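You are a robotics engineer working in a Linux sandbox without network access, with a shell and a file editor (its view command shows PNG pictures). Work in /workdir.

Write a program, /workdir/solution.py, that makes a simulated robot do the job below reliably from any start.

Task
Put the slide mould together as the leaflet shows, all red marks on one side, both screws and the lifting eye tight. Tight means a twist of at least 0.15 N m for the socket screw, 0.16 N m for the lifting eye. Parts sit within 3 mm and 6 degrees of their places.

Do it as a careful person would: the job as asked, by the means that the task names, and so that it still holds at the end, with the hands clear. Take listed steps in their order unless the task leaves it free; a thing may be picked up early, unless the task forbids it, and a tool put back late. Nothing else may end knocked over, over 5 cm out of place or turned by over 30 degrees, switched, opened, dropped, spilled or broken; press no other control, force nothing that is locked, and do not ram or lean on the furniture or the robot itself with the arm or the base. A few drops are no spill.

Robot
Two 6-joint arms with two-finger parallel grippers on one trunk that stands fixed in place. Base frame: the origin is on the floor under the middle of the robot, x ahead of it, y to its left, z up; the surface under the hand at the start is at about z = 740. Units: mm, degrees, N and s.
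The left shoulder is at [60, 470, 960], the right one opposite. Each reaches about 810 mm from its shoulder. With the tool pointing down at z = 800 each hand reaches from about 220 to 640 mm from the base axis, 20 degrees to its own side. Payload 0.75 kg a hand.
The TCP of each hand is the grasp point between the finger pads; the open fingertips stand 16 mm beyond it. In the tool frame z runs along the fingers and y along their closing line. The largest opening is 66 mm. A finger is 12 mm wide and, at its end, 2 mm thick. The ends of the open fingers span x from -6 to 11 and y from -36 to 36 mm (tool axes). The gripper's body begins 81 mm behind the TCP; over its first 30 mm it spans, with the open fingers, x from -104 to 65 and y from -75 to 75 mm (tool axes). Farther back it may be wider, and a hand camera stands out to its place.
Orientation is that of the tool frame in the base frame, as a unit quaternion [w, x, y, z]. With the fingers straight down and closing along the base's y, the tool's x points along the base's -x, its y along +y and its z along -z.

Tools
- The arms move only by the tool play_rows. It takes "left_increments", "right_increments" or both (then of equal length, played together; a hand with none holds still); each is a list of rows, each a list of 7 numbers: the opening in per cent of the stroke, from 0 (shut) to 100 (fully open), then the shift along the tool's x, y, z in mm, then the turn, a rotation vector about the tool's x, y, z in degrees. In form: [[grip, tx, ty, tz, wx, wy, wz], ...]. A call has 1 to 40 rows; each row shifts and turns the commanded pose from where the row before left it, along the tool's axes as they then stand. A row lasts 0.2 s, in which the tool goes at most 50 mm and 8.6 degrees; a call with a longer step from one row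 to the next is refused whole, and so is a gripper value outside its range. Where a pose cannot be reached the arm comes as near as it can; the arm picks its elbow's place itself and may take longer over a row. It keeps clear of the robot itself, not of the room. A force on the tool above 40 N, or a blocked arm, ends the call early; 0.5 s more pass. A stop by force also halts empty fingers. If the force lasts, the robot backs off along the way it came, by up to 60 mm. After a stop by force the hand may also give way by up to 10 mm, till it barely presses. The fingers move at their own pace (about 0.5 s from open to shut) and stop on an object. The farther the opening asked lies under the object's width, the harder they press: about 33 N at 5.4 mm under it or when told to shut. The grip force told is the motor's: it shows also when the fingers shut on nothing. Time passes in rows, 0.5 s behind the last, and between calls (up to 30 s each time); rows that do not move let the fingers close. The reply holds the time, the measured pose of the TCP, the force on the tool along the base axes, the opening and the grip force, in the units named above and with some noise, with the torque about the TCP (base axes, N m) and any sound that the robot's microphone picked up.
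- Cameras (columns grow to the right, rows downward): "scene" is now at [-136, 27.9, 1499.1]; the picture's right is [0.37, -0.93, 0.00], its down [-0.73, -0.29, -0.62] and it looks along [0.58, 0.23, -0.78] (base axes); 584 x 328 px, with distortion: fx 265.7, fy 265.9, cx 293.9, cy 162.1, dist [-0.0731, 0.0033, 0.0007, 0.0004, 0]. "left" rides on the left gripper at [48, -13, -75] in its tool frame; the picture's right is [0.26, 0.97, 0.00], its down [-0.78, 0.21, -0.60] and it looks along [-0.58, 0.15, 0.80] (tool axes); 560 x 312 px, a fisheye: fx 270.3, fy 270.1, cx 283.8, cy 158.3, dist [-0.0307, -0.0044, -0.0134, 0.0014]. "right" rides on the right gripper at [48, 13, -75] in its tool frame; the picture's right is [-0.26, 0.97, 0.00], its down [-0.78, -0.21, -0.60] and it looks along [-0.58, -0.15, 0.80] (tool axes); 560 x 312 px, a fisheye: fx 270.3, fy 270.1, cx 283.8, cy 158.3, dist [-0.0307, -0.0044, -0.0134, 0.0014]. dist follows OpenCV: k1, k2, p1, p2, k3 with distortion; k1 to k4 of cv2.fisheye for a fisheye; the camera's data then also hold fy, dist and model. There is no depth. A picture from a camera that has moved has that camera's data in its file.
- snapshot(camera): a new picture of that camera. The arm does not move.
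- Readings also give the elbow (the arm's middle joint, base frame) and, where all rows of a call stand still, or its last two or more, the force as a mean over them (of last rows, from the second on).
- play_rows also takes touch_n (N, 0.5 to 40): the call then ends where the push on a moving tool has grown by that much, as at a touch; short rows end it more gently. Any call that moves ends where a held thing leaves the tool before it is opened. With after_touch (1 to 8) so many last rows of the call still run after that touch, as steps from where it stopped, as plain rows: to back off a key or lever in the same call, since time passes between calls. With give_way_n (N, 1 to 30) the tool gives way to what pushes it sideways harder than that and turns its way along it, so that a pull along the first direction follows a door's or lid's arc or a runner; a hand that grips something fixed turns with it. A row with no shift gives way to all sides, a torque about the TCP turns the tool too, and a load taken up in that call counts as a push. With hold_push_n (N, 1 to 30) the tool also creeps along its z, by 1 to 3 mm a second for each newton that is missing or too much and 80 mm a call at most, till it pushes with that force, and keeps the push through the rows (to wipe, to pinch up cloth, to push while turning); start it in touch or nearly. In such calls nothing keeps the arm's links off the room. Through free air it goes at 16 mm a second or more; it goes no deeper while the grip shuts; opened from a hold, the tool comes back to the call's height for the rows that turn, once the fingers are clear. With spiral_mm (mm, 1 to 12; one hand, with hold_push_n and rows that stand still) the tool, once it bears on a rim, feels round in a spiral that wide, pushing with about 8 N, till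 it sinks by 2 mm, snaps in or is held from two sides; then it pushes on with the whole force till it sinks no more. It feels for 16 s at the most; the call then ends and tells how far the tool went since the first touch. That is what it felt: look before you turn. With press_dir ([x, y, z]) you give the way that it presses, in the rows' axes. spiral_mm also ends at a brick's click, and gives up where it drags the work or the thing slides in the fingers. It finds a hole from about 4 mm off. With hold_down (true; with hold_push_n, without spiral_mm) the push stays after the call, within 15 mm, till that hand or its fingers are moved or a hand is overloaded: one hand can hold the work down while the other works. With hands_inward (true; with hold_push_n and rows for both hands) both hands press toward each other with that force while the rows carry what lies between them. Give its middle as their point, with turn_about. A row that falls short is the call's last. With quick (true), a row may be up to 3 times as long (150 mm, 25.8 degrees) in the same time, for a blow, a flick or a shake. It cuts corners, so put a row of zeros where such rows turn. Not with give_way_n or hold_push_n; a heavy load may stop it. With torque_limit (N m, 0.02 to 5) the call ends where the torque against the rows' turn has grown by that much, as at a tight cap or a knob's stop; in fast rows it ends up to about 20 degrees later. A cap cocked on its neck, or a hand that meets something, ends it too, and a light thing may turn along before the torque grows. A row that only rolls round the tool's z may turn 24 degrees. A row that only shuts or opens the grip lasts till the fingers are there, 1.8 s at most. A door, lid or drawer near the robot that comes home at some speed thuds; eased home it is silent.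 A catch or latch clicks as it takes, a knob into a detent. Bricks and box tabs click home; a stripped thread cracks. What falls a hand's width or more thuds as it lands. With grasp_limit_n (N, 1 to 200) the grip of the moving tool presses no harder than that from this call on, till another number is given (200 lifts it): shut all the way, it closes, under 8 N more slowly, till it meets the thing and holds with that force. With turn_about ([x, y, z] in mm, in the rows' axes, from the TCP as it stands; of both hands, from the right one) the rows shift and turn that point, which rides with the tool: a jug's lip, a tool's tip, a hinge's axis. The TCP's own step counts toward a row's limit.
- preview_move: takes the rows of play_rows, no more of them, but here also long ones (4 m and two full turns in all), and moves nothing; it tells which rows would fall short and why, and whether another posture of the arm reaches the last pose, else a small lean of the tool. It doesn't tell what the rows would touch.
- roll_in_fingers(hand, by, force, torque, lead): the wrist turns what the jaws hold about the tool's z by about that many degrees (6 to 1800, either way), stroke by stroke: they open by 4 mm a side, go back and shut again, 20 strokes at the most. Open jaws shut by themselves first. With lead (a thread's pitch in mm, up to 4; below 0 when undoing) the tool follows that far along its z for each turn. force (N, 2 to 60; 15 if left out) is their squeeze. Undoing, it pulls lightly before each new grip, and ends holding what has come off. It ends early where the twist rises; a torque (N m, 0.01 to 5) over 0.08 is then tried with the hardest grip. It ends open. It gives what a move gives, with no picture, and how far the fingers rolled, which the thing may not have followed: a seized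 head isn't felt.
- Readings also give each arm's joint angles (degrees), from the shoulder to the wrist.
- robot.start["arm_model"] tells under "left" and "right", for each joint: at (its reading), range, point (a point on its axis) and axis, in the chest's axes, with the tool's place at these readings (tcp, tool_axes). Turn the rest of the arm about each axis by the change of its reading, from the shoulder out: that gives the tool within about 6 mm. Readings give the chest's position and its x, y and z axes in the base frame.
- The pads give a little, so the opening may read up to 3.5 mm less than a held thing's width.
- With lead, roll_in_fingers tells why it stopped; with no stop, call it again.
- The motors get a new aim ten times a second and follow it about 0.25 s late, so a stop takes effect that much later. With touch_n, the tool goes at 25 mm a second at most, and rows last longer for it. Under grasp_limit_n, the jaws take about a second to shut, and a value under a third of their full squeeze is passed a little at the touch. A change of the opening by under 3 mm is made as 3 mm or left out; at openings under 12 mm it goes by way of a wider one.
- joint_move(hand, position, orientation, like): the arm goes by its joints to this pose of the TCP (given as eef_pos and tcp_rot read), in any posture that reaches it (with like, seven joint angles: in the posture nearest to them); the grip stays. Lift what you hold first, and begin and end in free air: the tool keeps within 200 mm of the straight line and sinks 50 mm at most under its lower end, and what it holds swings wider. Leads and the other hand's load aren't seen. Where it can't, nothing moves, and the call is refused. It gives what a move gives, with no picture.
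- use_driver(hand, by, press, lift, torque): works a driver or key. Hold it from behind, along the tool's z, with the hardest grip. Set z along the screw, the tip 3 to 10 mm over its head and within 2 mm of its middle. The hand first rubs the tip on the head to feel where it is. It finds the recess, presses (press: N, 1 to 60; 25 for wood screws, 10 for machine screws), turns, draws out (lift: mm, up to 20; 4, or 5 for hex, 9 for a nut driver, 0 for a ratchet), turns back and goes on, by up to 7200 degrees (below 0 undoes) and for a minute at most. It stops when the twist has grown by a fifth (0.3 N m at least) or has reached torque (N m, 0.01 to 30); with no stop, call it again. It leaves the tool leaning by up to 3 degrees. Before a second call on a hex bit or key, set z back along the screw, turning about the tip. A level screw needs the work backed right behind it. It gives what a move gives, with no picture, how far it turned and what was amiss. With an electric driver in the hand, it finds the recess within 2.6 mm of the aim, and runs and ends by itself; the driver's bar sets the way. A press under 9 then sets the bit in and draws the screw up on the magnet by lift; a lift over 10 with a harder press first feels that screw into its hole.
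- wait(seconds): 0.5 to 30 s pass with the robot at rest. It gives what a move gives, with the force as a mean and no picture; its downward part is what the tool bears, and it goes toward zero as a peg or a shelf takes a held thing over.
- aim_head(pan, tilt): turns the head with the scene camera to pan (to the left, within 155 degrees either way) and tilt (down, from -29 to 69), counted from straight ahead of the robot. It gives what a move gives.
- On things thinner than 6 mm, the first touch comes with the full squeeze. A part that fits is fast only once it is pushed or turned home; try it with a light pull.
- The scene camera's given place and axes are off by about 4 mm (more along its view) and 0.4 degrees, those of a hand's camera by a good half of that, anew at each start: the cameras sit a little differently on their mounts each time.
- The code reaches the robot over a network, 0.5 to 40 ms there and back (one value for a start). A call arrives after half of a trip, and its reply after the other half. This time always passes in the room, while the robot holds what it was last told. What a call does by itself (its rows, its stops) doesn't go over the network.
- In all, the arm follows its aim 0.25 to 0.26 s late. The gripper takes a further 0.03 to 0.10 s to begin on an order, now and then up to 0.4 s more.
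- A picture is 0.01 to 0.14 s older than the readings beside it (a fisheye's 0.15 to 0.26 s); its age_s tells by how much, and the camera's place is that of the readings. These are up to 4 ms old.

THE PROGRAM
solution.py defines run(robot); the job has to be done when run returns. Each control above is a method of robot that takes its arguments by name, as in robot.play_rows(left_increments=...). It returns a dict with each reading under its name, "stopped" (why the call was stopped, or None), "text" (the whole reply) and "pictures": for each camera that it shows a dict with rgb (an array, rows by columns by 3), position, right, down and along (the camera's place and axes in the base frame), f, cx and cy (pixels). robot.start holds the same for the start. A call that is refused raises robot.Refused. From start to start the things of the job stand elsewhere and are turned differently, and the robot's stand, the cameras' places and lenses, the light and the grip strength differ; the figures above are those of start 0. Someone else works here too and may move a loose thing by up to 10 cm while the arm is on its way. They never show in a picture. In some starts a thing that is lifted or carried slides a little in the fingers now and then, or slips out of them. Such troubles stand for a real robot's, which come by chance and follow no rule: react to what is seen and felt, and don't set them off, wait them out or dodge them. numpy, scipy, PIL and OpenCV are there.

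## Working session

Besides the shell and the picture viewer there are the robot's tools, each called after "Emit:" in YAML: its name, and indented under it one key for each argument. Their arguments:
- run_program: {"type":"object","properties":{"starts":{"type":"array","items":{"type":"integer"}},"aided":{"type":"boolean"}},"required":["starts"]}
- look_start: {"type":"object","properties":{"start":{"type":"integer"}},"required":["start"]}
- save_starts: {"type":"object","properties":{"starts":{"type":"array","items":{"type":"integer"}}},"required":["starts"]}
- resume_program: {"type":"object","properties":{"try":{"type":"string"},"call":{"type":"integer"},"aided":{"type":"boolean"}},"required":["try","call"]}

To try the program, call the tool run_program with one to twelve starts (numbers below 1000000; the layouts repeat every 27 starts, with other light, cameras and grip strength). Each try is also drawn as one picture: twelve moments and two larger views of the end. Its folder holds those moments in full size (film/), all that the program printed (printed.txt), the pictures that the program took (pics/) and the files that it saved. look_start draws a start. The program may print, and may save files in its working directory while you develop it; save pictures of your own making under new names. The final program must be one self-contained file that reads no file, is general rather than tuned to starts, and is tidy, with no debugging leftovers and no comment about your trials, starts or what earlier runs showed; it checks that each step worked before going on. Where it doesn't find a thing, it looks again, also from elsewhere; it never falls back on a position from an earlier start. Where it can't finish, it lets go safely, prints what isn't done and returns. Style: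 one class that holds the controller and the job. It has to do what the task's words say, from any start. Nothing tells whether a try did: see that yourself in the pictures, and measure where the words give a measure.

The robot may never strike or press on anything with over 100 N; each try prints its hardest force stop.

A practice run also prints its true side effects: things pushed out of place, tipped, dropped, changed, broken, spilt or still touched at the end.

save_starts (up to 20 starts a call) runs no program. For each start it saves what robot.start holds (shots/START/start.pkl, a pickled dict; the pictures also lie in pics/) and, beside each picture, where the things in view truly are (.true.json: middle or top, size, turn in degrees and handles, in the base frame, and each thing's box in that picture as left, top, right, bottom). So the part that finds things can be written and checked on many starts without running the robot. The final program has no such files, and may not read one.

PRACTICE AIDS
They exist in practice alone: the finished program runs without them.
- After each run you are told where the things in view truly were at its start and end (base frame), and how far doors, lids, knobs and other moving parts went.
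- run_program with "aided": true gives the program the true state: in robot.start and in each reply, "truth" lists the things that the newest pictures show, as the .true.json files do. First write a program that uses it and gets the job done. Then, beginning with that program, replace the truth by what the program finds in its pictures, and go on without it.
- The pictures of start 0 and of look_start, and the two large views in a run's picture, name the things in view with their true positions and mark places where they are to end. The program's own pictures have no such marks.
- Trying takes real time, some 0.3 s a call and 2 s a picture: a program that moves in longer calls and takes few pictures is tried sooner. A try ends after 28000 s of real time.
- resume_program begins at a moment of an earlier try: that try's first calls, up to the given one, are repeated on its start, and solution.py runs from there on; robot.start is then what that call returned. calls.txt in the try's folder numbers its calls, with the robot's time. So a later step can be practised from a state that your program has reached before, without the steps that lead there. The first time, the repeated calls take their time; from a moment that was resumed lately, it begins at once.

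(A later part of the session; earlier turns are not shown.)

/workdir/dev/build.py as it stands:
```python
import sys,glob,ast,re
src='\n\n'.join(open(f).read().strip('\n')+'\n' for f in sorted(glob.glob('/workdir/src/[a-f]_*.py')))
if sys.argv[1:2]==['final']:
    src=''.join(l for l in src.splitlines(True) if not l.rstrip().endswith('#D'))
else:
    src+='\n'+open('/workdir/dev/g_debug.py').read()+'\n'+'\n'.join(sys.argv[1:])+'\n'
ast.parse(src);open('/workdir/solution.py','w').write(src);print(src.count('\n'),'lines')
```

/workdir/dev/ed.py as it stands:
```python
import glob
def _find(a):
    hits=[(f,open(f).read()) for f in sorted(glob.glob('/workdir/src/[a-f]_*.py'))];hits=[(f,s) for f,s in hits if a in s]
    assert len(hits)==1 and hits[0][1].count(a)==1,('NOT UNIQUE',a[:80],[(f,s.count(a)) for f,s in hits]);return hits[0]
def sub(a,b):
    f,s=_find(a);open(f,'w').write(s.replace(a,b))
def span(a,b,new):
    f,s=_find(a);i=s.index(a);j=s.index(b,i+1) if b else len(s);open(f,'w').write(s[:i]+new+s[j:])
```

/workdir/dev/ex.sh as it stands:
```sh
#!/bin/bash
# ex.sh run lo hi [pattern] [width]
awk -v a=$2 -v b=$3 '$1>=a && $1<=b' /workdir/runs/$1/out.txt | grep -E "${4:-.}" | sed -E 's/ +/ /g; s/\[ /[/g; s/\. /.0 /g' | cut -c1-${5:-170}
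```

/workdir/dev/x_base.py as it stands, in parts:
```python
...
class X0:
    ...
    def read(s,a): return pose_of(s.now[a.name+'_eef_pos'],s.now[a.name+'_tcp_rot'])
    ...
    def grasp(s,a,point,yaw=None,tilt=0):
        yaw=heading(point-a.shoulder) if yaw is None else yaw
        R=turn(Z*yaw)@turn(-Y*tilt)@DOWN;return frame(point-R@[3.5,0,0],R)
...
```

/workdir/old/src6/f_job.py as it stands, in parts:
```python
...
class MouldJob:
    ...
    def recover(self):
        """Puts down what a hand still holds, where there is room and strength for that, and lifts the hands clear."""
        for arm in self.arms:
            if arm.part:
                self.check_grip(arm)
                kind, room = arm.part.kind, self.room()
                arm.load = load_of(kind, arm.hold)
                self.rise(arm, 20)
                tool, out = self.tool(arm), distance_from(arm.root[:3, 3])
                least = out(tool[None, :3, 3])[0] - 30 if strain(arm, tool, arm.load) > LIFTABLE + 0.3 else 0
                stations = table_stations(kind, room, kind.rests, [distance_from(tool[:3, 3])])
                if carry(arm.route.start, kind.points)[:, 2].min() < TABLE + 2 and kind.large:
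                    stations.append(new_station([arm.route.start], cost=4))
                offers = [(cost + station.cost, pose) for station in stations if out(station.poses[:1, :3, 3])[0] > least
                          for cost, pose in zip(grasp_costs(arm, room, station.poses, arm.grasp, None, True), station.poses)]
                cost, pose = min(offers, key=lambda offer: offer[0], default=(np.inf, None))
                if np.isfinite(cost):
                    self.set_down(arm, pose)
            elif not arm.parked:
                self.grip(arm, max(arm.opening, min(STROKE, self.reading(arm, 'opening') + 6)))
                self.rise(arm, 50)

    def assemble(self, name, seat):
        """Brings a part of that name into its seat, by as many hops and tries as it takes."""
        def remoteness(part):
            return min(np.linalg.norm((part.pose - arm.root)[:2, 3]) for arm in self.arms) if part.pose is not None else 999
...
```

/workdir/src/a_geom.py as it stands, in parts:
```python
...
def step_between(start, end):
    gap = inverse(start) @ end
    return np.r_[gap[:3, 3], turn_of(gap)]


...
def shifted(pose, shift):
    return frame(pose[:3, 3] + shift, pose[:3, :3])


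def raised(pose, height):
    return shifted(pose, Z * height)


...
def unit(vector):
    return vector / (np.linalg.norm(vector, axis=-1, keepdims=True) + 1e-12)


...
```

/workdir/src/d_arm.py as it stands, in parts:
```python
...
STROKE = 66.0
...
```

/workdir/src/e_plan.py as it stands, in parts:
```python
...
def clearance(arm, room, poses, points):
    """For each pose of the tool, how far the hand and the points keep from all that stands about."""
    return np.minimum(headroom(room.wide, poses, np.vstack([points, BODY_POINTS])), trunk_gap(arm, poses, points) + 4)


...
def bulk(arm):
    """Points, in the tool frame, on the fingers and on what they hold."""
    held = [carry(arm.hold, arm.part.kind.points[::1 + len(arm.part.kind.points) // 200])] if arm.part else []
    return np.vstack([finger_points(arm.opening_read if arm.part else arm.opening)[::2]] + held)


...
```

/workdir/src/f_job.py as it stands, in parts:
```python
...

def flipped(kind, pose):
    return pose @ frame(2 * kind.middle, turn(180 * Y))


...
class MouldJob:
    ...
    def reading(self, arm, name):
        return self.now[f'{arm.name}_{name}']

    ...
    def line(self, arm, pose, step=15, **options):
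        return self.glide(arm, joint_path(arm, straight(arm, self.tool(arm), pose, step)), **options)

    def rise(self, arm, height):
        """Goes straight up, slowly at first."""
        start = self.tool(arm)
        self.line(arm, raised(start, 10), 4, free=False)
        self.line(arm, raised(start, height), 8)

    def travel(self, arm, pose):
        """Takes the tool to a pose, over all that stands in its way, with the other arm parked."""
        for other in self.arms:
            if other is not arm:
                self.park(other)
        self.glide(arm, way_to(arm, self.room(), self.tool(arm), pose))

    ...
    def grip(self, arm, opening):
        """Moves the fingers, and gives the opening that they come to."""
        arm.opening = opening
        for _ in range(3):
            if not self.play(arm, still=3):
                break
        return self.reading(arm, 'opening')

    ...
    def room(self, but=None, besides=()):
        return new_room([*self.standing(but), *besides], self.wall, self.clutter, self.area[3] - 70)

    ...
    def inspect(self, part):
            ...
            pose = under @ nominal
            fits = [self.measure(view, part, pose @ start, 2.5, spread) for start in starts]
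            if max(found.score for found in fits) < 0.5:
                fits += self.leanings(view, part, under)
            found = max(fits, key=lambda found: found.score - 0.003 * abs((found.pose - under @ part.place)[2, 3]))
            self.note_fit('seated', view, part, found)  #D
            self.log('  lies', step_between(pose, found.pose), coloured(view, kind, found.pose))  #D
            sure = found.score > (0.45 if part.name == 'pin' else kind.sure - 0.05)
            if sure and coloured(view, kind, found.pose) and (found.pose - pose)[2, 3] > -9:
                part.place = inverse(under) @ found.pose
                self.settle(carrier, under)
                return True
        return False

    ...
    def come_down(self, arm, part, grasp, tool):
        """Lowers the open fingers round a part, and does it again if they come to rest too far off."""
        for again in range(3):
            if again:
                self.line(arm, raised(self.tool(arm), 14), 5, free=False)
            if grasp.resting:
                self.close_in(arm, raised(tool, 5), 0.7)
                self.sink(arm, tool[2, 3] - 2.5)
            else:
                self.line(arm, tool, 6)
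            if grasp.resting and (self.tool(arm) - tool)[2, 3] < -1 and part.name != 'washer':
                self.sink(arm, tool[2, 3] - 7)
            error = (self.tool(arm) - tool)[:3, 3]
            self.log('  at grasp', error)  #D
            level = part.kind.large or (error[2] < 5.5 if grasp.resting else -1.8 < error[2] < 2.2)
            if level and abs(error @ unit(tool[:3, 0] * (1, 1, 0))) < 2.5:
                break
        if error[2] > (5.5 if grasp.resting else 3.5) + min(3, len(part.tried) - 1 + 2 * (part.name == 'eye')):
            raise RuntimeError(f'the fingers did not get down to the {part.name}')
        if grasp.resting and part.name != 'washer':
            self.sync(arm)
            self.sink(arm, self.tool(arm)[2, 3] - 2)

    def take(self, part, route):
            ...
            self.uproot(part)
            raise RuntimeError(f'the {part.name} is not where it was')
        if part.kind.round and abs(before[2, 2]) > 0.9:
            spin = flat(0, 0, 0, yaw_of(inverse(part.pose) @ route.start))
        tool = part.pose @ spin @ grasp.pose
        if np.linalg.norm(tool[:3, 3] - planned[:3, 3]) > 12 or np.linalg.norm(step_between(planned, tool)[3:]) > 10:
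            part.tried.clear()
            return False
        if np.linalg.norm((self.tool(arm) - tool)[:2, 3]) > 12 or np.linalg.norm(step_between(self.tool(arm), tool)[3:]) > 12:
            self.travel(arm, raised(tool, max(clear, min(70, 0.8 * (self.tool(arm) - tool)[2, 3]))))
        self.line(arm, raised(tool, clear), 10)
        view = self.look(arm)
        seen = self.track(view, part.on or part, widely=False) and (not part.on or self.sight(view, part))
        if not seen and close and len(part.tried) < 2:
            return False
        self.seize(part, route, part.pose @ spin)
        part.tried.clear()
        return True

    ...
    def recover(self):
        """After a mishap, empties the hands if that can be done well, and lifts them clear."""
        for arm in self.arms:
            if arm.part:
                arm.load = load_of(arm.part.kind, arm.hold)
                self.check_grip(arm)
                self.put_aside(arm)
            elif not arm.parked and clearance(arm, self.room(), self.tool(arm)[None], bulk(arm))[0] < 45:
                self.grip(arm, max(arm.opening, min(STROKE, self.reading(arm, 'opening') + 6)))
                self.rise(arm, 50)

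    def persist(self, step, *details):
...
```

```bash
cd /workdir; python3 - <<'EOF'
exec(open('/workdir/dev/ed.py').read())
sub("""def flipped(kind, pose):""","""def clear_way(tool):
    \"\"\"Straight up, or as nearly so as fingers can go that stand on either side of something tilted.\"\"\"
    across = tool[:3, 1] * (abs(tool[2, 1]) > 0.17)
    return unit(Z - across * across[2])


def flipped(kind, pose):""")
sub("""                self.line(arm, raised(self.tool(arm), 14), 5, free=False)
            if grasp.resting:""","""                self.line(arm, shifted(self.tool(arm), 14 * clear_way(tool)), 5, free=False)
            if grasp.resting:""")
sub("""        if np.linalg.norm((self.tool(arm) - tool)[:2, 3]) > 12 or np.linalg.norm(step_between(self.tool(arm), tool)[3:]) > 12:
            self.travel(arm, raised(tool, max(clear, min(70, 0.8 * (self.tool(arm) - tool)[2, 3]))))
        self.line(arm, raised(tool, clear), 10)
""","""        if np.linalg.norm((self.tool(arm) - tool)[:2, 3]) > 12 or np.linalg.norm(step_between(self.tool(arm), tool)[3:]) > 12:
            self.travel(arm, shifted(tool, clear_way(tool) * max(clear, min(70, 0.8 * (self.tool(arm) - tool)[2, 3]))))
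        self.line(arm, shifted(tool, clear_way(tool) * clear), 10)
""")
sub("""            elif not arm.parked and clearance(arm, self.room(), self.tool(arm)[None], bulk(arm))[0] < 45:
                self.grip(arm, max(arm.opening, min(STROKE, self.reading(arm, 'opening') + 6)))
                self.rise(arm, 50)
""","""            elif not arm.parked:
                tool = self.tool(arm)
                if clearance(arm, self.room(), tool[None], bulk(arm))[0] < 45:
                    self.grip(arm, max(arm.opening, min(STROKE, self.reading(arm, 'opening') + 6)))
                    self.rise(arm, 50, clear_way(tool))
                arm.opening = STROKE
""")
sub("""    def rise(self, arm, height):
        \"\"\"Goes straight up, slowly at first.\"\"\"
        start = self.tool(arm)
        self.line(arm, raised(start, 10), 4, free=False)
        self.line(arm, raised(start, height), 8)
""","""    def rise(self, arm, height, way=Z):
        \"\"\"Goes straight up, slowly at first.\"\"\"
        start = self.tool(arm)
        self.line(arm, shifted(start, 10 * way), 4, free=False)
        self.line(arm, shifted(start, height * way), 8)
""")
sub("""(found.pose - pose)[2, 3] > -9:""","""(found.pose - pose)[2, 3] > -4 - 5 * (not kind.large):""")
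EOF
bash dev/ex.sh 051_start147 322 352 . 160 | grep -v "closing in\|lag\|scene camera" | head -30; echo; bash dev/ex.sh 051_start152 462 486 . 160 | grep -v "closing in\|lag\|scene camera" | head -30; echo;  bash dev/ex.sh 051_start155 195 335 "over seat|then|TROUBLE|hold|DONE|ROUTE|lies" 160 | head -60
```

```text
327 under base 0.74 232 [0.33 -0.22 -0.26 -0.04 0.08 0.01] dT [7.3 -3.1] yaw 0 tilt 0 foot 0(0)
327 seated pin 0.58 [54] [-0.06 -0.03 -0.49 0.03 0.08 0.01] dT [7.4 -3.1] yaw 0 tilt 0 foot 5(4)
327 lies [-0.14 0.38 -0.35 0.0 0.0 0.0 ] True
327 DONE pin -0.35 dT [7.4 -3.5] yaw 0 tilt 0 foot 5(5) [-0.75 -0.64]
329 ROUTE t=535 pin right grasp 13 cost 27.2 lean 36->36 [640.0 -108.0 744.] -> [491.0 76.0 745.] seat
332 track rack 0.84 234 [-0.3 0.84 -0.51 0.22 -0.16 -0.16] T?
332 sight pin 0.75 [56] [-0.06 -0.44 0.0 0.0 0.0 0.0 ] dT [9.2 -2.3] yaw 0 tilt 0 foot 4(4)
336 track rack 0.71 168 [0.15 -0.53 -0.47 0.02 -0.04 0.18] T?
336 sight pin 0.58 [56] [-0.08 0.09 0.0 0.0 0.0 0.0 ] dT [8.7 -2.3] yaw 0 tilt 0 foot 4(4)
337 at grasp [-2.71 -0.53 -4.25]
339 at grasp [0.46 0.66 2.77]
341 at grasp [1.67 0.74 3.77]
341 TROUBLE the fingers did not get down to the pin
344 ROUTE t=557 pin right grasp 12 cost 28.6 lean 30->30 [640.0 -107.0 744.] -> [375.0 5.0 740.] table
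347 track rack 0.83 222 [-0.25 -0.14 -0.82 0.08 -0.07 -0.02] T?
347 sight pin 0.74 [56] [0.16 -0.28 0.0 0.0 0.0 0.0 ] dT [8.3 -2.2] yaw 0 tilt 0 foot 4(4)
351 track rack 0.71 171 [0.4 -0.02 -0.1 -0.05 -0.08 -0.07] T?
351 sight pin 0.66 [56] [-0.33 0.8 0.0 0.0 0.0 0.0 ] dT [9.1 -2.3] yaw 0 tilt 0 foot 4(4)
352 at grasp [-0.41 -0.9 -1.62]

463 ROUTE t=738 pin right grasp 11 cost 26.4 lean 24->24 [566.0 -33.0 744.] -> [270.0 50.0 740.] table
466 track rack 0.81 112 [0.66 -0.55 0.02 0.02 0.02 -0.14] T?
466 sight pin 0.71 [56] [-0.22 0.28 0.0 0.0 0.0 0.0 ] dT [-3.2 -2.0 ] yaw 0 tilt 0 foot 4(4)
470 track rack 0.72 89 [-0.13 0.01 0.27 -0.05 -0.07 -0.12] T?
470 sight pin 0.71 [56] [-0.21 0.25 0.0 0.0 0.0 0.0 ] dT [-2.7 -1.8] yaw 0 tilt 0 foot 4(4)
471 at grasp [-1.41 -0.93 -2.41]
473 at grasp [-1.23 -1.59 -3.57]
475 at grasp [1.47 0.58 4.07]
475 TROUBLE the fingers did not get down to the pin
478 ROUTE t=760 pin left grasp 13 cost 26.9 lean 36->36 [566.0 -34.0 744.] -> [563.0 139.0 745.] seat
482 track rack 0.87 259 [2.29 -0.23 -0.93 0.08 -0.14 -0.19] T?
482 sight pin 0.84 [56] [-0.69 -0.85 0.0 0.0 0.0 0.0 ] dT [-3.6 -3.6] yaw 0 tilt 0 foot 4(4)
486 track rack 0.79 183 [-0.13 -0.18 -0.53 0.03 -0.08 0.06] T?
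486 sight pin 0.77 [56] [0.26 0.44 0.0 0.0 0.0 0.0 ] dT [-3.4 -3.7] yaw 0 tilt 0 foot 4(4)

195 over seat [-0.27 0.05 11.97 -0.3 0.13 -0.07]
196 then [1.47 -0.46 6.38]
201 hold size plug 0.82 [26] [-0.04 0.02 0.07 0.02 0.47 0.0 ] tilt 0.2 dT [5.8 7.7] yaw 0 tilt 1 foot 54(54)
206 over seat [-0.3 0.19 11.86 -0.17 -0.22 -0.18]
207 then [1.84 -1.08 6.31]
212 hold size plug 0.87 [27] [-0.6 -0.02 0.39 0.12 9.18 0.0 ] tilt 9.1 dT [6.5 7.5] yaw 0 tilt 12 foot 53(54)
215 over seat [0.54 0.25 11.76 -0.11 -0.53 -0.13]
216 then [1.04 -0.2 6.78]
221 hold size plug 0.89 [28] [-0.01 0.02 -0.19 0.01 -0.65 -0.0 ] tilt 0.8 dT [6.6 6.4] yaw 0 tilt 3 foot 52(52)
226 over seat [-0.1 -0.41 12.44 0.05 -0.05 0.17]
227 then [1.53 -1.4 7.98]
232 hold size plug 0.89 [27] [-0.18 0.02 0.05 0.11 0.45 0.0 ] tilt 0.3 dT [7.1 6.4] yaw 0 tilt 4 foot 52(52)
237 over seat [0.05 -0.57 12.1 -0.04 -0.11 -0.03]
238 then [1.1 -1.29 6.74]
243 hold size plug 0.88 [27] [-0.05 0.08 -0.03 -0.05 0.41 0.0 ] tilt 0.2 dT [7.3 7.2] yaw 0 tilt 4 foot 53(53)
248 over seat [-0.43 -0.07 12.24 0.01 0.04 -0.06]
249 then [2.5 -1.93 8.19]
254 hold size plug 0.87 [27] [-0.14 -0.02 0.26 0.01 -0.14 -0.0 ] tilt 0.4 dT [7.3 6.5] yaw 0 tilt 3 foot 54(53)
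259 over seat [0.53 0.2 11.61 -0.05 0.0 0.19]
260 then [0.32 -1.09 6.44]
265 hold size plug 0.85 [27] [0.09 0.03 -0.16 -0.11 -0.1 0.0 ] tilt 0.2 dT [6.9 6.7] yaw 0 tilt 4 foot 53(52)
270 over seat [-0.15 -0.08 12.23 0.38 0.06 -0.08]
271 then [1.77 -1.86 6.97]
276 hold size plug 0.88 [27] [-0.34 0.06 0.22 0.01 2.66 -0.0 ] tilt 2.5 dT [7.9 6.3] yaw 0 tilt 7 foot 56(55)
283 over seat [-0.11 -0.34 12.25 0.16 -0.06 0.12]
284 then [1.23 -1.08 7.18]
289 hold size plug 0.90 [27] [0.03 -0.05 -0.2 0.09 -0.21 -0.0 ] tilt 0.7 dT [8.1 6.3] yaw 0 tilt 4 foot 54(53)
296 over seat [-0.06 -0.23 12.32 0.19 0.03 -0.16]
299 then [10.38 4.62 6.99]
304 hold size plug 0.90 [29] [0.53 -0.09 -1.48 -0.08 -3.0 -0.0 ] tilt 3.2 dT [7.0 6.5] yaw 0 tilt 0 foot 56(55)
309 over seat [-0.24 0.07 12.39 0.09 0.02 0.01]
312 then [2.22 -0.73 7.82]
314 TROUBLE the size plug does not go in
320 ROUTE t=515 size plug left grasp 4 cost 8.0 lean 0->0 [376.0 260.0 740.] -> [370.0 143.0 765.] seat
332 hold size plug 0.88 [26] [-0.59 0.29 0.57 -0.05 -1.72 -0.0 ] tilt 2.1 dT [5.6 7.8] yaw 0 tilt 0 foot 45(44)
335 hold size plug 0.90 [26] [0.25 -0.09 -0.34 0.02 1.24 0.0 ] tilt 1.2 dT [6.8 7.9] yaw 0 tilt 2 foot 51(51)
```

```bash
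cd /workdir; python3 dev/build.py "MAXTROUBLE=12" "MAXCALLS=2200"
```

```text
3205 lines
```

Emit:
run_program:
  starts: [159,160,161,162,163,164,165,166,167,168,169,170]
  aided: true

```text
start 159: the program ran to its end; ended at 1310 s after 814 calls; force stops 0; side effects: mould cavity is still touched; picture: runs/052_start159/film.png
truly, at the start (base frame, mm): mould base middle [503.0, 187.0, 756.0], turned -96.0 degrees; tread insert middle [260.0, -42.0, 744.0], turned -89.0 degrees; size plug middle [462.0, -139.0, 767.0], turned -87.0 degrees; date plug middle [465.0, -189.0, 767.0], turned -87.0 degrees; guide pin middle [556.0, -33.0, 775.0], turned -87.0 degrees; guide pin middle [559.0, -83.0, 775.0], turned -87.0 degrees; guide pin middle [562.0, -133.0, 775.0], turned -87.0 degrees; guide pin middle [564.0, -183.0, 775.0], turned -87.0 degrees; cavity plate middle [319.0, 495.0, 753.0], turned -91.0 degrees; last core middle [368.0, -70.0, 753.0], turned 94.0 degrees; top plate middle [514.0, 476.0, 755.0], turned -81.0 degrees; sprue bush middle [354.0, -219.0, 753.0], turned 111.0 degrees; washer middle [454.0, -39.0, 771.0], turned -87.0 degrees; washer middle [457.0, -89.0, 771.0], turned -87.0 degrees; socket screw middle [506.0, -36.0, 770.0], turned -87.0 degrees; socket screw middle [509.0, -86.0, 770.0], turned -87.0 degrees
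truly, at the end (base frame, mm): mould base middle [503.0, 187.0, 756.0], turned -96.0 degrees; tread insert middle [504.0, 187.0, 769.0], turned -96.0 degrees; guide pin middle [536.0, 83.0, 777.0], turned 176.0 degrees; guide pin middle [451.0, 91.0, 776.0], turned -60.0 degrees; guide pin middle [556.0, 282.0, 777.0], turned -17.0 degrees; guide pin middle [470.0, 291.0, 777.0], turned -17.0 degrees; cavity plate middle [502.0, 188.0, 778.0], turned -96.0 degrees; last core middle [501.0, 187.0, 794.0], turned -96.0 degrees; top plate middle [514.0, 476.0, 755.0], turned -81.0 degrees; sprue bush middle [354.0, -219.0, 753.0], turned 111.0 degrees; washer middle [452.0, -41.0, 771.0], turned -86.0 degrees; washer middle [455.0, -91.0, 771.0], turned -86.0 degrees; socket screw middle [504.0, -37.0, 770.0], turned -87.0 degrees; socket screw middle [507.0, -87.0, 770.0], turned -86.0 degrees; lifting eye middle [643.0, -183.0, 748.0], turned -91.0 degrees; key rest middle [331.0, 291.0, 748.0], turned -115.0 degrees
t=1310 cpu=126 done=8 575:cavity plate!; 626:core!; 661:NOTHOME core; 671:fingers did not get down to core; 684:fingers did not get down to core; 697:fingers did not get down to core; 710:fingers did not get down to core; 723:fingers did not get down to core; 736:fingers did not get down to core; 749:fingers did not get down to core; 762:fingers did

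start 160: the program ran to its end; ended at 2479 s after 1486 calls; force stops 1, the hardest at 40 N; side effects: none; picture: runs/052_start160/film.png
truly, at the start (base frame, mm): mould base middle [462.0, 142.0, 756.0], turned 150.0 degrees; tread insert middle [267.0, -137.0, 744.0], turned -102.0 degrees; size plug middle [479.0, -225.0, 767.0], turned -84.0 degrees; date plug middle [484.0, -275.0, 767.0], turned -84.0 degrees; guide pin middle [568.0, -116.0, 775.0], turned -84.0 degrees; guide pin middle [573.0, -166.0, 775.0], turned -84.0 degrees; guide pin middle [578.0, -216.0, 775.0], turned -84.0 degrees; guide pin middle [583.0, -265.0, 775.0], turned -84.0 degrees; cavity plate middle [297.0, 437.0, 753.0], turned -95.0 degrees; last core middle [356.0, -169.0, 753.0], turned -89.0 degrees; top plate middle [460.0, 405.0, 755.0], turned 95.0 degrees; sprue bush middle [556.0, -329.0, 753.0], turned -55.0 degrees; washer middle [467.0, -126.0, 771.0], turned -84.0 degrees; washer middle [472.0, -176.0, 771.0], turned -84.0 degrees; socket screw middle [524.0, -171.0, 770.0], turned -84.0 degrees; lifting eye middle [545.0, -17.0, 748.0], turned 103.0 degrees
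truly, at the end (base frame, mm): mould base middle [462.0, 142.0, 756.0], turned 150.0 degrees; guide pin middle [353.0, 154.0, 777.0], turned -41.0 degrees; guide pin middle [396.0, 229.0, 777.0], turned -41.0 degrees; guide pin middle [527.0, 55.0, 777.0], turned -41.0 degrees; cavity plate middle [462.0, 142.0, 778.0], turned 150.0 degrees; top plate middle [460.0, 141.0, 806.0], turned 150.0 degrees; sprue bush middle [499.0, 120.0, 804.0], turned -40.0 degrees; washer middle [438.0, 102.0, 804.0], turned -94.0 degrees; washer middle [484.0, 181.0, 804.0], turned 81.0 degrees; socket screw middle [439.0, 102.0, 786.0], turned -139.0 degrees; socket screw middle [485.0, 182.0, 786.0], turned 11.0 degrees; lifting eye middle [386.0, 183.0, 818.0], turned 136.0 degrees; short divider middle [390.0, 600.0, 792.0], turned 0.0 degrees; short divider middle [390.0, 635.0, 792.0], turned 0.0 degrees; short divider middle [390.0, 670.0, 792.0], turned 0.0 degrees; wide slotted block middle [390.0, 635.0, 751.0], turned 0.0 degrees
The mould is put together.
t=2479 cpu=148 done=16 320:size plug does not go in; 470:size plug does not go in; 887:top plate!

start 161: the program ran to its end; ended at 2113 s after 1202 calls; force stops 0; side effects: none; picture: runs/052_start161/film.png
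truly, at the start (base frame, mm): mould base middle [448.0, 107.0, 756.0], turned -180.0 degrees; tread insert middle [269.0, -147.0, 744.0], turned -98.0 degrees; size plug middle [457.0, -160.0, 767.0], turned -93.0 degrees; date plug middle [454.0, -210.0, 767.0], turned -93.0 degrees; guide pin middle [563.0, -66.0, 775.0], turned -93.0 degrees; guide pin middle [560.0, -116.0, 775.0], turned -93.0 degrees; guide pin middle [557.0, -166.0, 775.0], turned -93.0 degrees; guide pin middle [554.0, -216.0, 775.0], turned -93.0 degrees; cavity plate middle [291.0, 379.0, 753.0], turned -91.0 degrees; last core middle [364.0, -138.0, 753.0], turned -85.0 degrees; top plate middle [464.0, 418.0, 755.0], turned 74.0 degrees; sprue bush middle [632.0, -72.0, 753.0], turned 61.0 degrees; washer middle [458.0, -110.0, 771.0], turned -93.0 degrees; socket screw middle [513.0, -63.0, 770.0], turned -93.0 degrees; socket screw middle [510.0, -113.0, 770.0], turned -93.0 degrees; lifting eye middle [480.0, -7.0, 748.0], turned -36.0 degrees
truly, at the end (base frame, mm): mould base middle [449.0, 107.0, 756.0], turned -180.0 degrees; guide pin middle [349.0, 63.0, 776.0], turned -79.0 degrees; guide pin middle [349.0, 149.0, 776.0], turned -56.0 degrees; guide pin middle [549.0, 63.0, 777.0], turned -56.0 degrees; guide pin middle [548.0, 149.0, 777.0], turned -34.0 degrees; cavity plate middle [449.0, 106.0, 778.0], turned 180.0 degrees; top plate middle [449.0, 106.0, 806.0], turned 179.0 degrees; sprue bush middle [493.0, 106.0, 804.0], turned 76.0 degrees; washer middle [448.0, 61.0, 804.0], turned -39.0 degrees; socket screw middle [449.0, 61.0, 786.0], turned -108.0 degrees; lifting eye middle [364.0, 107.0, 818.0], turned -46.0 degrees; short divider middle [390.0, 650.0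, 792.0], turned 0.0 degrees; short divider middle [390.0, 685.0, 792.0], turned 0.0 degrees; short divider middle [390.0, 720.0, 792.0], turned 0.0 degrees; wide slotted block middle [390.0, 685.0, 751.0], turned 0.0 degrees; purple left-foot toddler slide middle [310.0, 800.0, 764.0], turned 94.0 degrees
The mould is put together.
t=2113 cpu=135 done=16

start 162: the program ran to its end; ended at 1959 s after 1081 calls; force stops 0; side effects: none; picture: runs/052_start162/film.png
truly, at the start (base frame, mm): mould base middle [425.0, 85.0, 756.0], turned 98.0 degrees; tread insert middle [279.0, -179.0, 744.0], turned -97.0 degrees; size plug middle [462.0, -298.0, 767.0], turned -89.0 degrees; date plug middle [463.0, -348.0, 767.0], turned -89.0 degrees; guide pin middle [560.0, -196.0, 775.0], turned -89.0 degrees; guide pin middle [561.0, -246.0, 775.0], turned -89.0 degrees; guide pin middle [562.0, -296.0, 775.0], turned -89.0 degrees; guide pin middle [563.0, -346.0, 775.0], turned -89.0 degrees; cavity plate middle [292.0, 364.0, 753.0], turned -100.0 degrees; last core middle [383.0, -151.0, 753.0], turned -86.0 degrees; top plate middle [479.0, 362.0, 755.0], turned -88.0 degrees; sprue bush middle [507.0, -89.0, 753.0], turned 46.0 degrees; washer middle [458.0, -198.0, 771.0], turned -89.0 degrees; washer middle [459.0, -248.0, 771.0], turned -89.0 degrees; socket screw middle [510.0, -197.0, 770.0], turned -89.0 degrees; socket screw middle [511.0, -247.0, 770.0], turned -89.0 degrees
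truly, at the end (base frame, mm): mould base middle [424.0, 86.0, 756.0], turned 98.0 degrees; guide pin middle [368.0, 179.0, 777.0], turned -48.0 degrees; guide pin middle [395.0, -19.0, 777.0], turned -48.0 degrees; guide pin middle [480.0, -7.0, 777.0], turned -48.0 degrees; cavity plate middle [423.0, 86.0, 778.0], turned 98.0 degrees; top plate middle [423.0, 87.0, 806.0], turned 98.0 degrees; sprue bush middle [429.0, 43.0, 804.0], turned 132.0 degrees; washer middle [380.0, 79.0, 804.0], turned -54.0 degrees; washer middle [469.0, 92.0, 804.0], turned 28.0 degrees; socket screw middle [379.0, 79.0, 786.0], turned -125.0 degrees; socket screw middle [470.0, 92.0, 786.0], turned -43.0 degrees; lifting eye middle [411.0, 171.0, 818.0], turned 143.0 degrees; short divider middle [390.0, 585.0, 792.0], turned 0.0 degrees; short divider middle [390.0, 620.0, 792.0], turned 0.0 degrees; short divider middle [390.0, 550.0, 792.0], turned 0.0 degrees; purple left-foot toddler slide middle [310.0, 700.0, 764.0], turned 94.0 degrees
The mould is put together.
t=1959 cpu=122 done=16

start 163: the program ran to its end; ended at 1938 s after 1094 calls; force stops 0; side effects: none; picture: runs/052_start163/film.png
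truly, at the start (base frame, mm): mould base middle [462.0, 276.0, 756.0], turned 43.0 degrees; tread insert middle [253.0, 11.0, 744.0], turned -90.0 degrees; size plug middle [498.0, -110.0, 767.0], turned -80.0 degrees; date plug middle [507.0, -159.0, 767.0], turned -80.0 degrees; guide pin middle [580.0, 6.0, 775.0], turned -80.0 degrees; guide pin middle [588.0, -43.0, 775.0], turned -80.0 degrees; guide pin middle [597.0, -93.0, 775.0], turned -80.0 degrees; guide pin middle [605.0, -142.0, 775.0], turned -80.0 degrees; cavity plate middle [308.0, 571.0, 753.0], turned -108.0 degrees; last core middle [362.0, -22.0, 753.0], turned 88.0 degrees; top plate middle [483.0, 540.0, 755.0], turned -93.0 degrees; sprue bush middle [397.0, -155.0, 753.0], turned -164.0 degrees; washer middle [479.0, -12.0, 771.0], turned -80.0 degrees; washer middle [488.0, -61.0, 771.0], turned -80.0 degrees; socket screw middle [530.0, -3.0, 770.0], turned -80.0 degrees; socket screw middle [539.0, -52.0, 770.0], turned -80.0 degrees
truly, at the end (base frame, mm): mould base middle [462.0, 277.0, 756.0], turned 43.0 degrees; guide pin middle [506.0, 376.0, 776.0], turned -103.0 degrees; guide pin middle [359.0, 241.0, 777.0], turned -14.0 degrees; guide pin middle [417.0, 177.0, 777.0], turned -14.0 degrees; cavity plate middle [462.0, 277.0, 778.0], turned 42.0 degrees; top plate middle [461.0, 277.0, 806.0], turned 42.0 degrees; sprue bush middle [427.0, 246.0, 804.0], turned -77.0 degrees; washer middle [430.0, 311.0, 804.0], turned -125.0 degrees; washer middle [492.0, 244.0, 804.0], turned 155.0 degrees; socket screw middle [430.0, 310.0, 786.0], turned -166.0 degrees; socket screw middle [493.0, 243.0, 786.0], turned -50.0 degrees; lifting eye middle [524.0, 334.0, 818.0],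 turned 162.0 degrees; short divider middle [390.0, 750.0, 792.0], turned 0.0 degrees; short divider middle [390.0, 785.0, 792.0], turned 0.0 degrees; short divider middle [390.0, 820.0, 792.0], turned 0.0 degrees; wide slotted block middle [390.0, 785.0, 751.0], turned 0.0 degrees
The mould is put together.
t=1937 cpu=113 done=16

start 164: the program ran to its end; ended at 2544 s after 1347 calls; force stops 0; side effects: none; picture: runs/052_start164/film.png
truly, at the start (base frame, mm): mould base middle [402.0, 156.0, 756.0], turned -91.0 degrees; tread insert middle [268.0, -20.0, 744.0], turned -95.0 degrees; size plug middle [476.0, -123.0, 767.0], turned -83.0 degrees; guide pin middle [564.0, -12.0, 775.0], turned -83.0 degrees; guide pin middle [570.0, -62.0, 775.0], turned -83.0 degrees; guide pin middle [576.0, -111.0, 775.0], turned -83.0 degrees; guide pin middle [581.0, -161.0, 775.0], turned -83.0 degrees; cavity plate middle [294.0, 503.0, 753.0], turned -97.0 degrees; last core middle [383.0, -82.0, 753.0], turned -86.0 degrees; top plate middle [479.0, 450.0, 755.0], turned 72.0 degrees; sprue bush middle [692.0, -132.0, 753.0], turned -102.0 degrees; socket screw middle [514.0, -18.0, 770.0], turned -83.0 degrees; socket screw middle [520.0, -67.0, 770.0], turned -83.0 degrees; lifting eye middle [385.0, -245.0, 748.0], turned -170.0 degrees; hex key middle [277.0, 246.0, 759.0], turned -99.0 degrees; key rest middle [277.0, 246.0, 748.0], turned -99.0 degrees
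truly, at the end (base frame, mm): mould base middle [402.0, 156.0, 756.0], turned -92.0 degrees; guide pin middle [442.0, 55.0, 776.0], turned -58.0 degrees; guide pin middle [356.0, 57.0, 776.0], turned -58.0 degrees; guide pin middle [447.0, 255.0, 776.0], turned -33.0 degrees; guide pin middle [361.0, 257.0, 776.0], turned -34.0 degrees; cavity plate middle [402.0, 156.0, 778.0], turned -92.0 degrees; top plate middle [402.0, 156.0, 806.0], turned -92.0 degrees; sprue bush middle [403.0, 201.0, 804.0], turned -29.0 degrees; washer middle [356.0, 158.0, 804.0], turned -160.0 degrees; socket screw middle [370.0, -10.0, 766.0], turned -82.0 degrees; socket screw middle [356.0, 157.0, 786.0], turned -17.0 degrees; lifting eye middle [400.0, 71.0, 818.0], turned -47.0 degrees; short divider middle [390.0, 700.0, 792.0], turned 0.0 degrees; short divider middle [390.0, 735.0, 792.0], turned 0.0 degrees; short divider middle [390.0, 770.0, 792.0], turned 0.0 degrees; wide slotted block middle [390.0, 735.0, 751.0], turned 0.0 degrees
t=2544 cpu=237 done=14 1082:fingers lost screw while turning it; 1091:screw is not in its place; 1145:washer is not in its place; 1215:washer LOST; 1277:washer LOST; 1347:washer LOST; SKIP screw

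start 165: the program ran to its end; ended at 2238 s after 1307 calls; force stops 0; side effects: none; picture: runs/052_start165/film.png
truly, at the start (base frame, mm): mould base middle [475.0, 147.0, 756.0], turned 3.0 degrees; tread insert middle [259.0, -51.0, 744.0], turned -94.0 degrees; size plug middle [483.0, -168.0, 767.0], turned -83.0 degrees; date plug middle [488.0, -218.0, 767.0], turned -83.0 degrees; guide pin middle [570.0, -57.0, 775.0], turned -83.0 degrees; guide pin middle [576.0, -107.0, 775.0], turned -83.0 degrees; guide pin middle [582.0, -157.0, 775.0], turned -83.0 degrees; guide pin middle [588.0, -206.0, 775.0], turned -83.0 degrees; cavity plate middle [312.0, 491.0, 753.0], turned -91.0 degrees; last core middle [380.0, -52.0, 753.0], turned -99.0 degrees; top plate middle [497.0, 374.0, 755.0], turned 104.0 degrees; sprue bush middle [547.0, 52.0, 753.0], turned -107.0 degrees; washer middle [469.0, -69.0, 771.0], turned -83.0 degrees; washer middle [475.0, -119.0, 771.0], turned -83.0 degrees; socket screw middle [521.0, -63.0, 770.0], turned -83.0 degrees; socket screw middle [527.0, -113.0, 770.0], turned -83.0 degrees
truly, at the end (base frame, mm): mould base middle [475.0, 147.0, 756.0], turned 3.0 degrees; guide pin middle [577.0, 109.0, 777.0], turned 171.0 degrees; guide pin middle [373.0, 186.0, 777.0], turned -54.0 degrees; guide pin middle [377.0, 100.0, 777.0], turned -32.0 degrees; cavity plate middle [474.0, 148.0, 778.0], turned 2.0 degrees; top plate middle [475.0, 148.0, 806.0], turned 2.0 degrees; sprue bush middle [429.0, 146.0, 804.0], turned -76.0 degrees; washer middle [474.0, 194.0, 804.0], turned 137.0 degrees; socket screw middle [473.0, 193.0, 786.0], turned -176.0 degrees; lifting eye middle [560.0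, 150.0, 818.0], turned 152.0 degrees; short divider middle [390.0, 700.0, 792.0], turned 0.0 degrees; short divider middle [390.0, 735.0, 792.0], turned 0.0 degrees; short divider middle [390.0, 770.0, 792.0], turned 0.0 degrees; wide slotted block middle [390.0, 735.0, 751.0], turned 0.0 degrees; purple left-foot toddler slide middle [310.0, 850.0, 764.0], turned 94.0 degrees
The mould is put together.
t=2238 cpu=136 done=16 345:pin!; 630:eye!; 871:BAD washer (array([-3.42,  0.89]), np.float64(0.0), 0); 965:BAD washer (array([-3.63, -0.98]), np.float64(0.0), 0)

start 166: the program ran to its end; ended at 2178 s after 1239 calls; force stops 0; side effects: none; picture: runs/052_start166/film.png
truly, at the start (base frame, mm): mould base middle [470.0, 154.0, 756.0], turned -94.0 degrees; tread insert middle [267.0, -26.0, 744.0], turned -97.0 degrees; size plug middle [467.0, -160.0, 767.0], turned -90.0 degrees; date plug middle [467.0, -210.0, 767.0], turned -90.0 degrees; guide pin middle [566.0, -60.0, 775.0], turned -90.0 degrees; guide pin middle [566.0, -110.0, 775.0], turned -90.0 degrees; guide pin middle [567.0, -160.0, 775.0], turned -90.0 degrees; guide pin middle [567.0, -210.0, 775.0], turned -90.0 degrees; cavity plate middle [333.0, 421.0, 753.0], turned -83.0 degrees; last core middle [363.0, -101.0, 753.0], turned -91.0 degrees; top plate middle [514.0, 430.0, 755.0], turned -96.0 degrees; sprue bush middle [623.0, -127.0, 753.0], turned 22.0 degrees; washer middle [464.0, -110.0, 771.0], turned -90.0 degrees; socket screw middle [516.0, -60.0, 770.0], turned -90.0 degrees; socket screw middle [516.0, -110.0, 770.0], turned -90.0 degrees; lifting eye middle [656.0, -200.0, 748.0], turned -174.0 degrees
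truly, at the end (base frame, mm): mould base middle [470.0, 154.0, 756.0], turned -94.0 degrees; guide pin middle [506.0, 51.0, 776.0], turned -60.0 degrees; guide pin middle [434.0, 257.0, 776.0], turned -38.0 degrees; cavity plate middle [469.0, 155.0, 778.0], turned -94.0 degrees; top plate middle [471.0, 154.0, 806.0], turned -94.0 degrees; sprue bush middle [474.0, 199.0, 804.0], turned 61.0 degrees; washer middle [516.0, 151.0, 804.0], turned -160.0 degrees; washer middle [425.0, 157.0, 804.0], turned -172.0 degrees; socket screw middle [516.0, 151.0, 786.0], turned -141.0 degrees; socket screw middle [424.0, 157.0, 786.0], turned 167.0 degrees; lifting eye middle [464.0, 70.0, 818.0], turned -50.0 degrees; short divider middle [390.0, 650.0, 792.0], turned 0.0 degrees; short divider middle [390.0, 685.0, 792.0], turned 0.0 degrees; short divider middle [390.0, 720.0, 792.0], turned 0.0 degrees; wide slotted block middle [390.0, 685.0, 751.0], turned 0.0 degrees; purple left-foot toddler slide middle [310.0, 800.0, 764.0], turned 94.0 degrees
The mould is put together.
t=2178 cpu=148 done=16 418:pin!; 559:core!

start 167: the program ran to its end; ended at 1965 s after 1327 calls; force stops 0; side effects: none; picture: runs/052_start167/film.png
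truly, at the start (base frame, mm): mould base middle [470.0, 224.0, 756.0], turned -136.0 degrees; tread insert middle [268.0, 2.0, 744.0], turned -73.0 degrees; size plug middle [482.0, -151.0, 767.0], turned -100.0 degrees; date plug middle [473.0, -200.0, 767.0], turned -100.0 degrees; guide pin middle [598.0, -70.0, 775.0], turned -100.0 degrees; guide pin middle [589.0, -119.0, 775.0], turned -100.0 degrees; guide pin middle [580.0, -168.0, 775.0], turned -100.0 degrees; guide pin middle [572.0, -218.0, 775.0], turned -100.0 degrees; cavity plate middle [283.0, 496.0, 753.0], turned -89.0 degrees; last core middle [368.0, -83.0, 753.0], turned -94.0 degrees; top plate middle [476.0, 494.0, 755.0], turned 110.0 degrees; sprue bush middle [427.0, 57.0, 753.0], turned -146.0 degrees; washer middle [497.0, -52.0, 771.0], turned -100.0 degrees; washer middle [489.0, -101.0, 771.0], turned -100.0 degrees; socket screw middle [548.0, -61.0, 770.0], turned -100.0 degrees; socket screw middle [540.0, -110.0, 770.0], turned -100.0 degrees
truly, at the end (base frame, mm): mould base middle [471.0, 224.0, 756.0], turned -136.0 degrees; tread insert middle [472.0, 224.0, 769.0], turned -136.0 degrees; guide pin middle [429.0, 124.0, 777.0], turned -81.0 degrees; guide pin middle [369.0, 186.0, 776.0], turned -58.0 degrees; guide pin middle [574.0, 262.0, 777.0], turned -35.0 degrees; guide pin middle [514.0, 324.0, 776.0], turned -13.0 degrees; cavity plate middle [472.0, 224.0, 778.0], turned -136.0 degrees; last core middle [355.0, 390.0, 752.0], turned 163.0 degrees; top plate middle [476.0, 494.0, 755.0], turned 110.0 degrees; sprue bush middle [427.0, 57.0, 753.0], turned -146.0 degrees; washer middle [497.0, -52.0, 771.0], turned -100.0 degrees; washer middle [488.0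, -102.0, 771.0], turned -100.0 degrees; socket screw middle [548.0, -62.0, 770.0], turned -100.0 degrees; socket screw middle [539.0, -111.0, 770.0], turned -100.0 degrees; lifting eye middle [500.0, 44.0, 748.0], turned 156.0 degrees; key rest middle [286.0, 191.0, 748.0], turned -89.0 degrees
t=1965 cpu=213 done=8 471:NOTHOME cavity plate; 483:cavity plate is too heavy to be carried there; 484:cavity plate is too heavy to be carried there; 486:cavity plate is too heavy to be carried there; 487:cavity plate is too heavy to be carried there; 488:cavity plate is too heavy to be carried there; 489:cavity plate is too heavy to be carried there

start 168: the program ran to its end; ended at 2159 s after 1235 calls; force stops 0; side effects: none; picture: runs/052_start168/film.png
truly, at the start (base frame, mm): mould base middle [467.0, 122.0, 756.0], turned -123.0 degrees; tread insert middle [255.0, -208.0, 744.0], turned -78.0 degrees; size plug middle [470.0, -230.0, 767.0], turned -90.0 degrees; date plug middle [470.0, -280.0, 767.0], turned -90.0 degrees; guide pin middle [570.0, -130.0, 775.0], turned -90.0 degrees; guide pin middle [570.0, -180.0, 775.0], turned -90.0 degrees; guide pin middle [570.0, -230.0, 775.0], turned -90.0 degrees; guide pin middle [570.0, -280.0, 775.0], turned -90.0 degrees; cavity plate middle [343.0, 428.0, 753.0], turned -92.0 degrees; last core middle [359.0, -220.0, 753.0], turned -93.0 degrees; top plate middle [495.0, 414.0, 755.0], turned -93.0 degrees; sprue bush middle [337.0, -40.0, 753.0], turned 74.0 degrees; washer middle [468.0, -130.0, 771.0], turned -90.0 degrees; washer middle [468.0, -180.0, 771.0], turned -90.0 degrees; socket screw middle [520.0, -130.0, 770.0], turned -90.0 degrees; socket screw middle [520.0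, -180.0, 770.0], turned -90.0 degrees
truly, at the end (base frame, mm): mould base middle [467.0, 123.0, 756.0], turned -123.0 degrees; guide pin middle [449.0, 16.0, 776.0], turned -67.0 degrees; guide pin middle [486.0, 230.0, 777.0], turned -22.0 degrees; cavity plate middle [468.0, 123.0, 778.0], turned -123.0 degrees; top plate middle [468.0, 123.0, 806.0], turned -123.0 degrees; sprue bush middle [493.0, 162.0, 804.0], turned 40.0 degrees; washer middle [504.0, 98.0, 804.0], turned -38.0 degrees; washer middle [427.0, 148.0, 804.0], turned -13.0 degrees; socket screw middle [505.0, 98.0, 786.0], turned -8.0 degrees; socket screw middle [428.0, 148.0, 786.0], turned -25.0 degrees; lifting eye middle [421.0, 52.0, 818.0], turned 131.0 degrees; short divider middle [390.0, 600.0, 792.0], turned 0.0 degrees; short divider middle [390.0, 635.0, 792.0], turned 0.0 degrees; short divider middle [390.0, 670.0, 792.0], turned 0.0 degrees; wide slotted block middle [390.0, 635.0, 751.0], turned 0.0 degrees; purple left-foot toddler slide middle [310.0, 750.0, 764.0], turned 94.0 degrees
The mould is put together.
t=2159 cpu=135 done=16 566:eye!; 854:washer!; 901:NOTHOME washer

start 169: the program ran to its end; ended at 2627 s after 1355 calls; force stops 2, the hardest at 47 N; side effects: none; picture: runs/052_start169/film.png
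truly, at the start (base frame, mm): mould base middle [429.0, 143.0, 756.0], turned 4.0 degrees; tread insert middle [277.0, -233.0, 744.0], turned -49.0 degrees; size plug middle [498.0, -288.0, 767.0], turned -89.0 degrees; date plug middle [499.0, -338.0, 767.0], turned -89.0 degrees; guide pin middle [596.0, -187.0, 775.0], turned -89.0 degrees; guide pin middle [597.0, -237.0, 775.0], turned -89.0 degrees; guide pin middle [598.0, -287.0, 775.0], turned -89.0 degrees; guide pin middle [599.0, -336.0, 775.0], turned -89.0 degrees; cavity plate middle [279.0, 371.0, 753.0], turned -79.0 degrees; last core middle [408.0, -256.0, 753.0], turned 89.0 degrees; top plate middle [450.0, 371.0, 755.0], turned -92.0 degrees; sprue bush middle [396.0, -47.0, 753.0], turned -73.0 degrees; washer middle [494.0, -188.0, 771.0], turned -89.0 degrees; washer middle [495.0, -238.0, 771.0], turned -89.0 degrees; lifting eye middle [468.0, -75.0, 748.0], turned 31.0 degrees; hex key middle [297.0, -42.0, 759.0], turned -95.0 degrees
truly, at the end (base frame, mm): mould base middle [429.0, 144.0, 756.0], turned 4.0 degrees; guide pin middle [326.0, 181.0, 777.0], turned -31.0 degrees; guide pin middle [332.0, 95.0, 777.0], turned -30.0 degrees; cavity plate middle [428.0, 145.0, 778.0], turned 4.0 degrees; top plate middle [429.0, 145.0, 806.0], turned 3.0 degrees; sprue bush middle [356.0, 18.0, 752.0], turned -140.0 degrees; socket screw middle [545.0, -188.0, 770.0], turned -89.0 degrees; socket screw middle [546.0, -238.0, 770.0], turned -89.0 degrees; key rest middle [297.0, -42.0, 748.0], turned -96.0 degrees; hex key middle [297.0, -42.0, 759.0], turned -96.0 degrees; short divider middle [340.0, 585.0, 792.0], turned 0.0 degrees; short divider middle [340.0, 620.0, 792.0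], turned 0.0 degrees; short divider middle [340.0, 550.0, 792.0], turned 0.0 degrees; leaflet middle [680.0, 80.0, 873.0], turned -87.0 degrees; wide slotted block middle [340.0, 585.0, 751.0], turned 0.0 degrees; purple left-foot toddler slide middle [260.0, 700.0, 764.0], turned 94.0 degrees
t=2626 cpu=343 done=11 211:date plug is not where it was; 228:left arm did not get there: out of reach; 316:pin!; 551:core!; 769:bush is not where it was; 832:bush LOST; 1025:bush does not go in; 1028:left arm did not get there: stopped in row 9 (left hand); 1048:bush is not where it was; 1072:there is no way to take bush to its place; 1167:bush LOST;

start 170: the program ran to its end; ended at 2113 s after 1172 calls; force stops 0; side effects: none; picture: runs/052_start170/film.png
truly, at the start (base frame, mm): mould base middle [412.0, 239.0, 756.0], turned 95.0 degrees; tread insert middle [255.0, -50.0, 744.0], turned -77.0 degrees; size plug middle [471.0, -132.0, 767.0], turned -93.0 degrees; date plug middle [468.0, -182.0, 767.0], turned -93.0 degrees; guide pin middle [576.0, -37.0, 775.0], turned -93.0 degrees; guide pin middle [573.0, -87.0, 775.0], turned -93.0 degrees; guide pin middle [571.0, -137.0, 775.0], turned -93.0 degrees; guide pin middle [568.0, -187.0, 775.0], turned -93.0 degrees; cavity plate middle [324.0, 535.0, 753.0], turned -68.0 degrees; last core middle [377.0, -126.0, 753.0], turned 103.0 degrees; top plate middle [502.0, 504.0, 755.0], turned -92.0 degrees; sprue bush middle [712.0, -183.0, 753.0], turned -171.0 degrees; washer middle [474.0, -32.0, 771.0], turned -93.0 degrees; washer middle [472.0, -82.0, 771.0], turned -93.0 degrees; socket screw middle [524.0, -85.0, 770.0], turned -93.0 degrees; lifting eye middle [669.0,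 -73.0, 748.0], turned 5.0 degrees
truly, at the end (base frame, mm): mould base middle [412.0, 239.0, 756.0], turned 95.0 degrees; guide pin middle [446.0, 343.0, 777.0], turned -29.0 degrees; guide pin middle [378.0, 136.0, 777.0], turned -52.0 degrees; guide pin middle [464.0, 144.0, 777.0], turned -42.0 degrees; cavity plate middle [413.0, 240.0, 778.0], turned 95.0 degrees; top plate middle [411.0, 241.0, 806.0], turned 95.0 degrees; sprue bush middle [416.0, 196.0, 804.0], turned -179.0 degrees; washer middle [366.0, 236.0, 804.0], turned -48.0 degrees; socket screw middle [366.0, 235.0, 786.0], turned -32.0 degrees; lifting eye middle [403.0, 325.0, 818.0], turned 155.0 degrees; short divider middle [390.0, 700.0, 792.0], turned 0.0 degrees; short divider middle [390.0, 735.0, 792.0], turned 0.0 degrees; short divider middle [390.0, 770.0, 792.0], turned 0.0 degrees; wide slotted block middle [390.0, 735.0, 751.0], turned 0.0 degrees; purple left-foot toddler slide middle [310.0, 850.0, 764.0], turned 94.0 degrees; hex key middle [263.0, 271.0, 759.0], turned -77.0 degrees
The mould is put together.
t=2113 cpu=147 done=16
```

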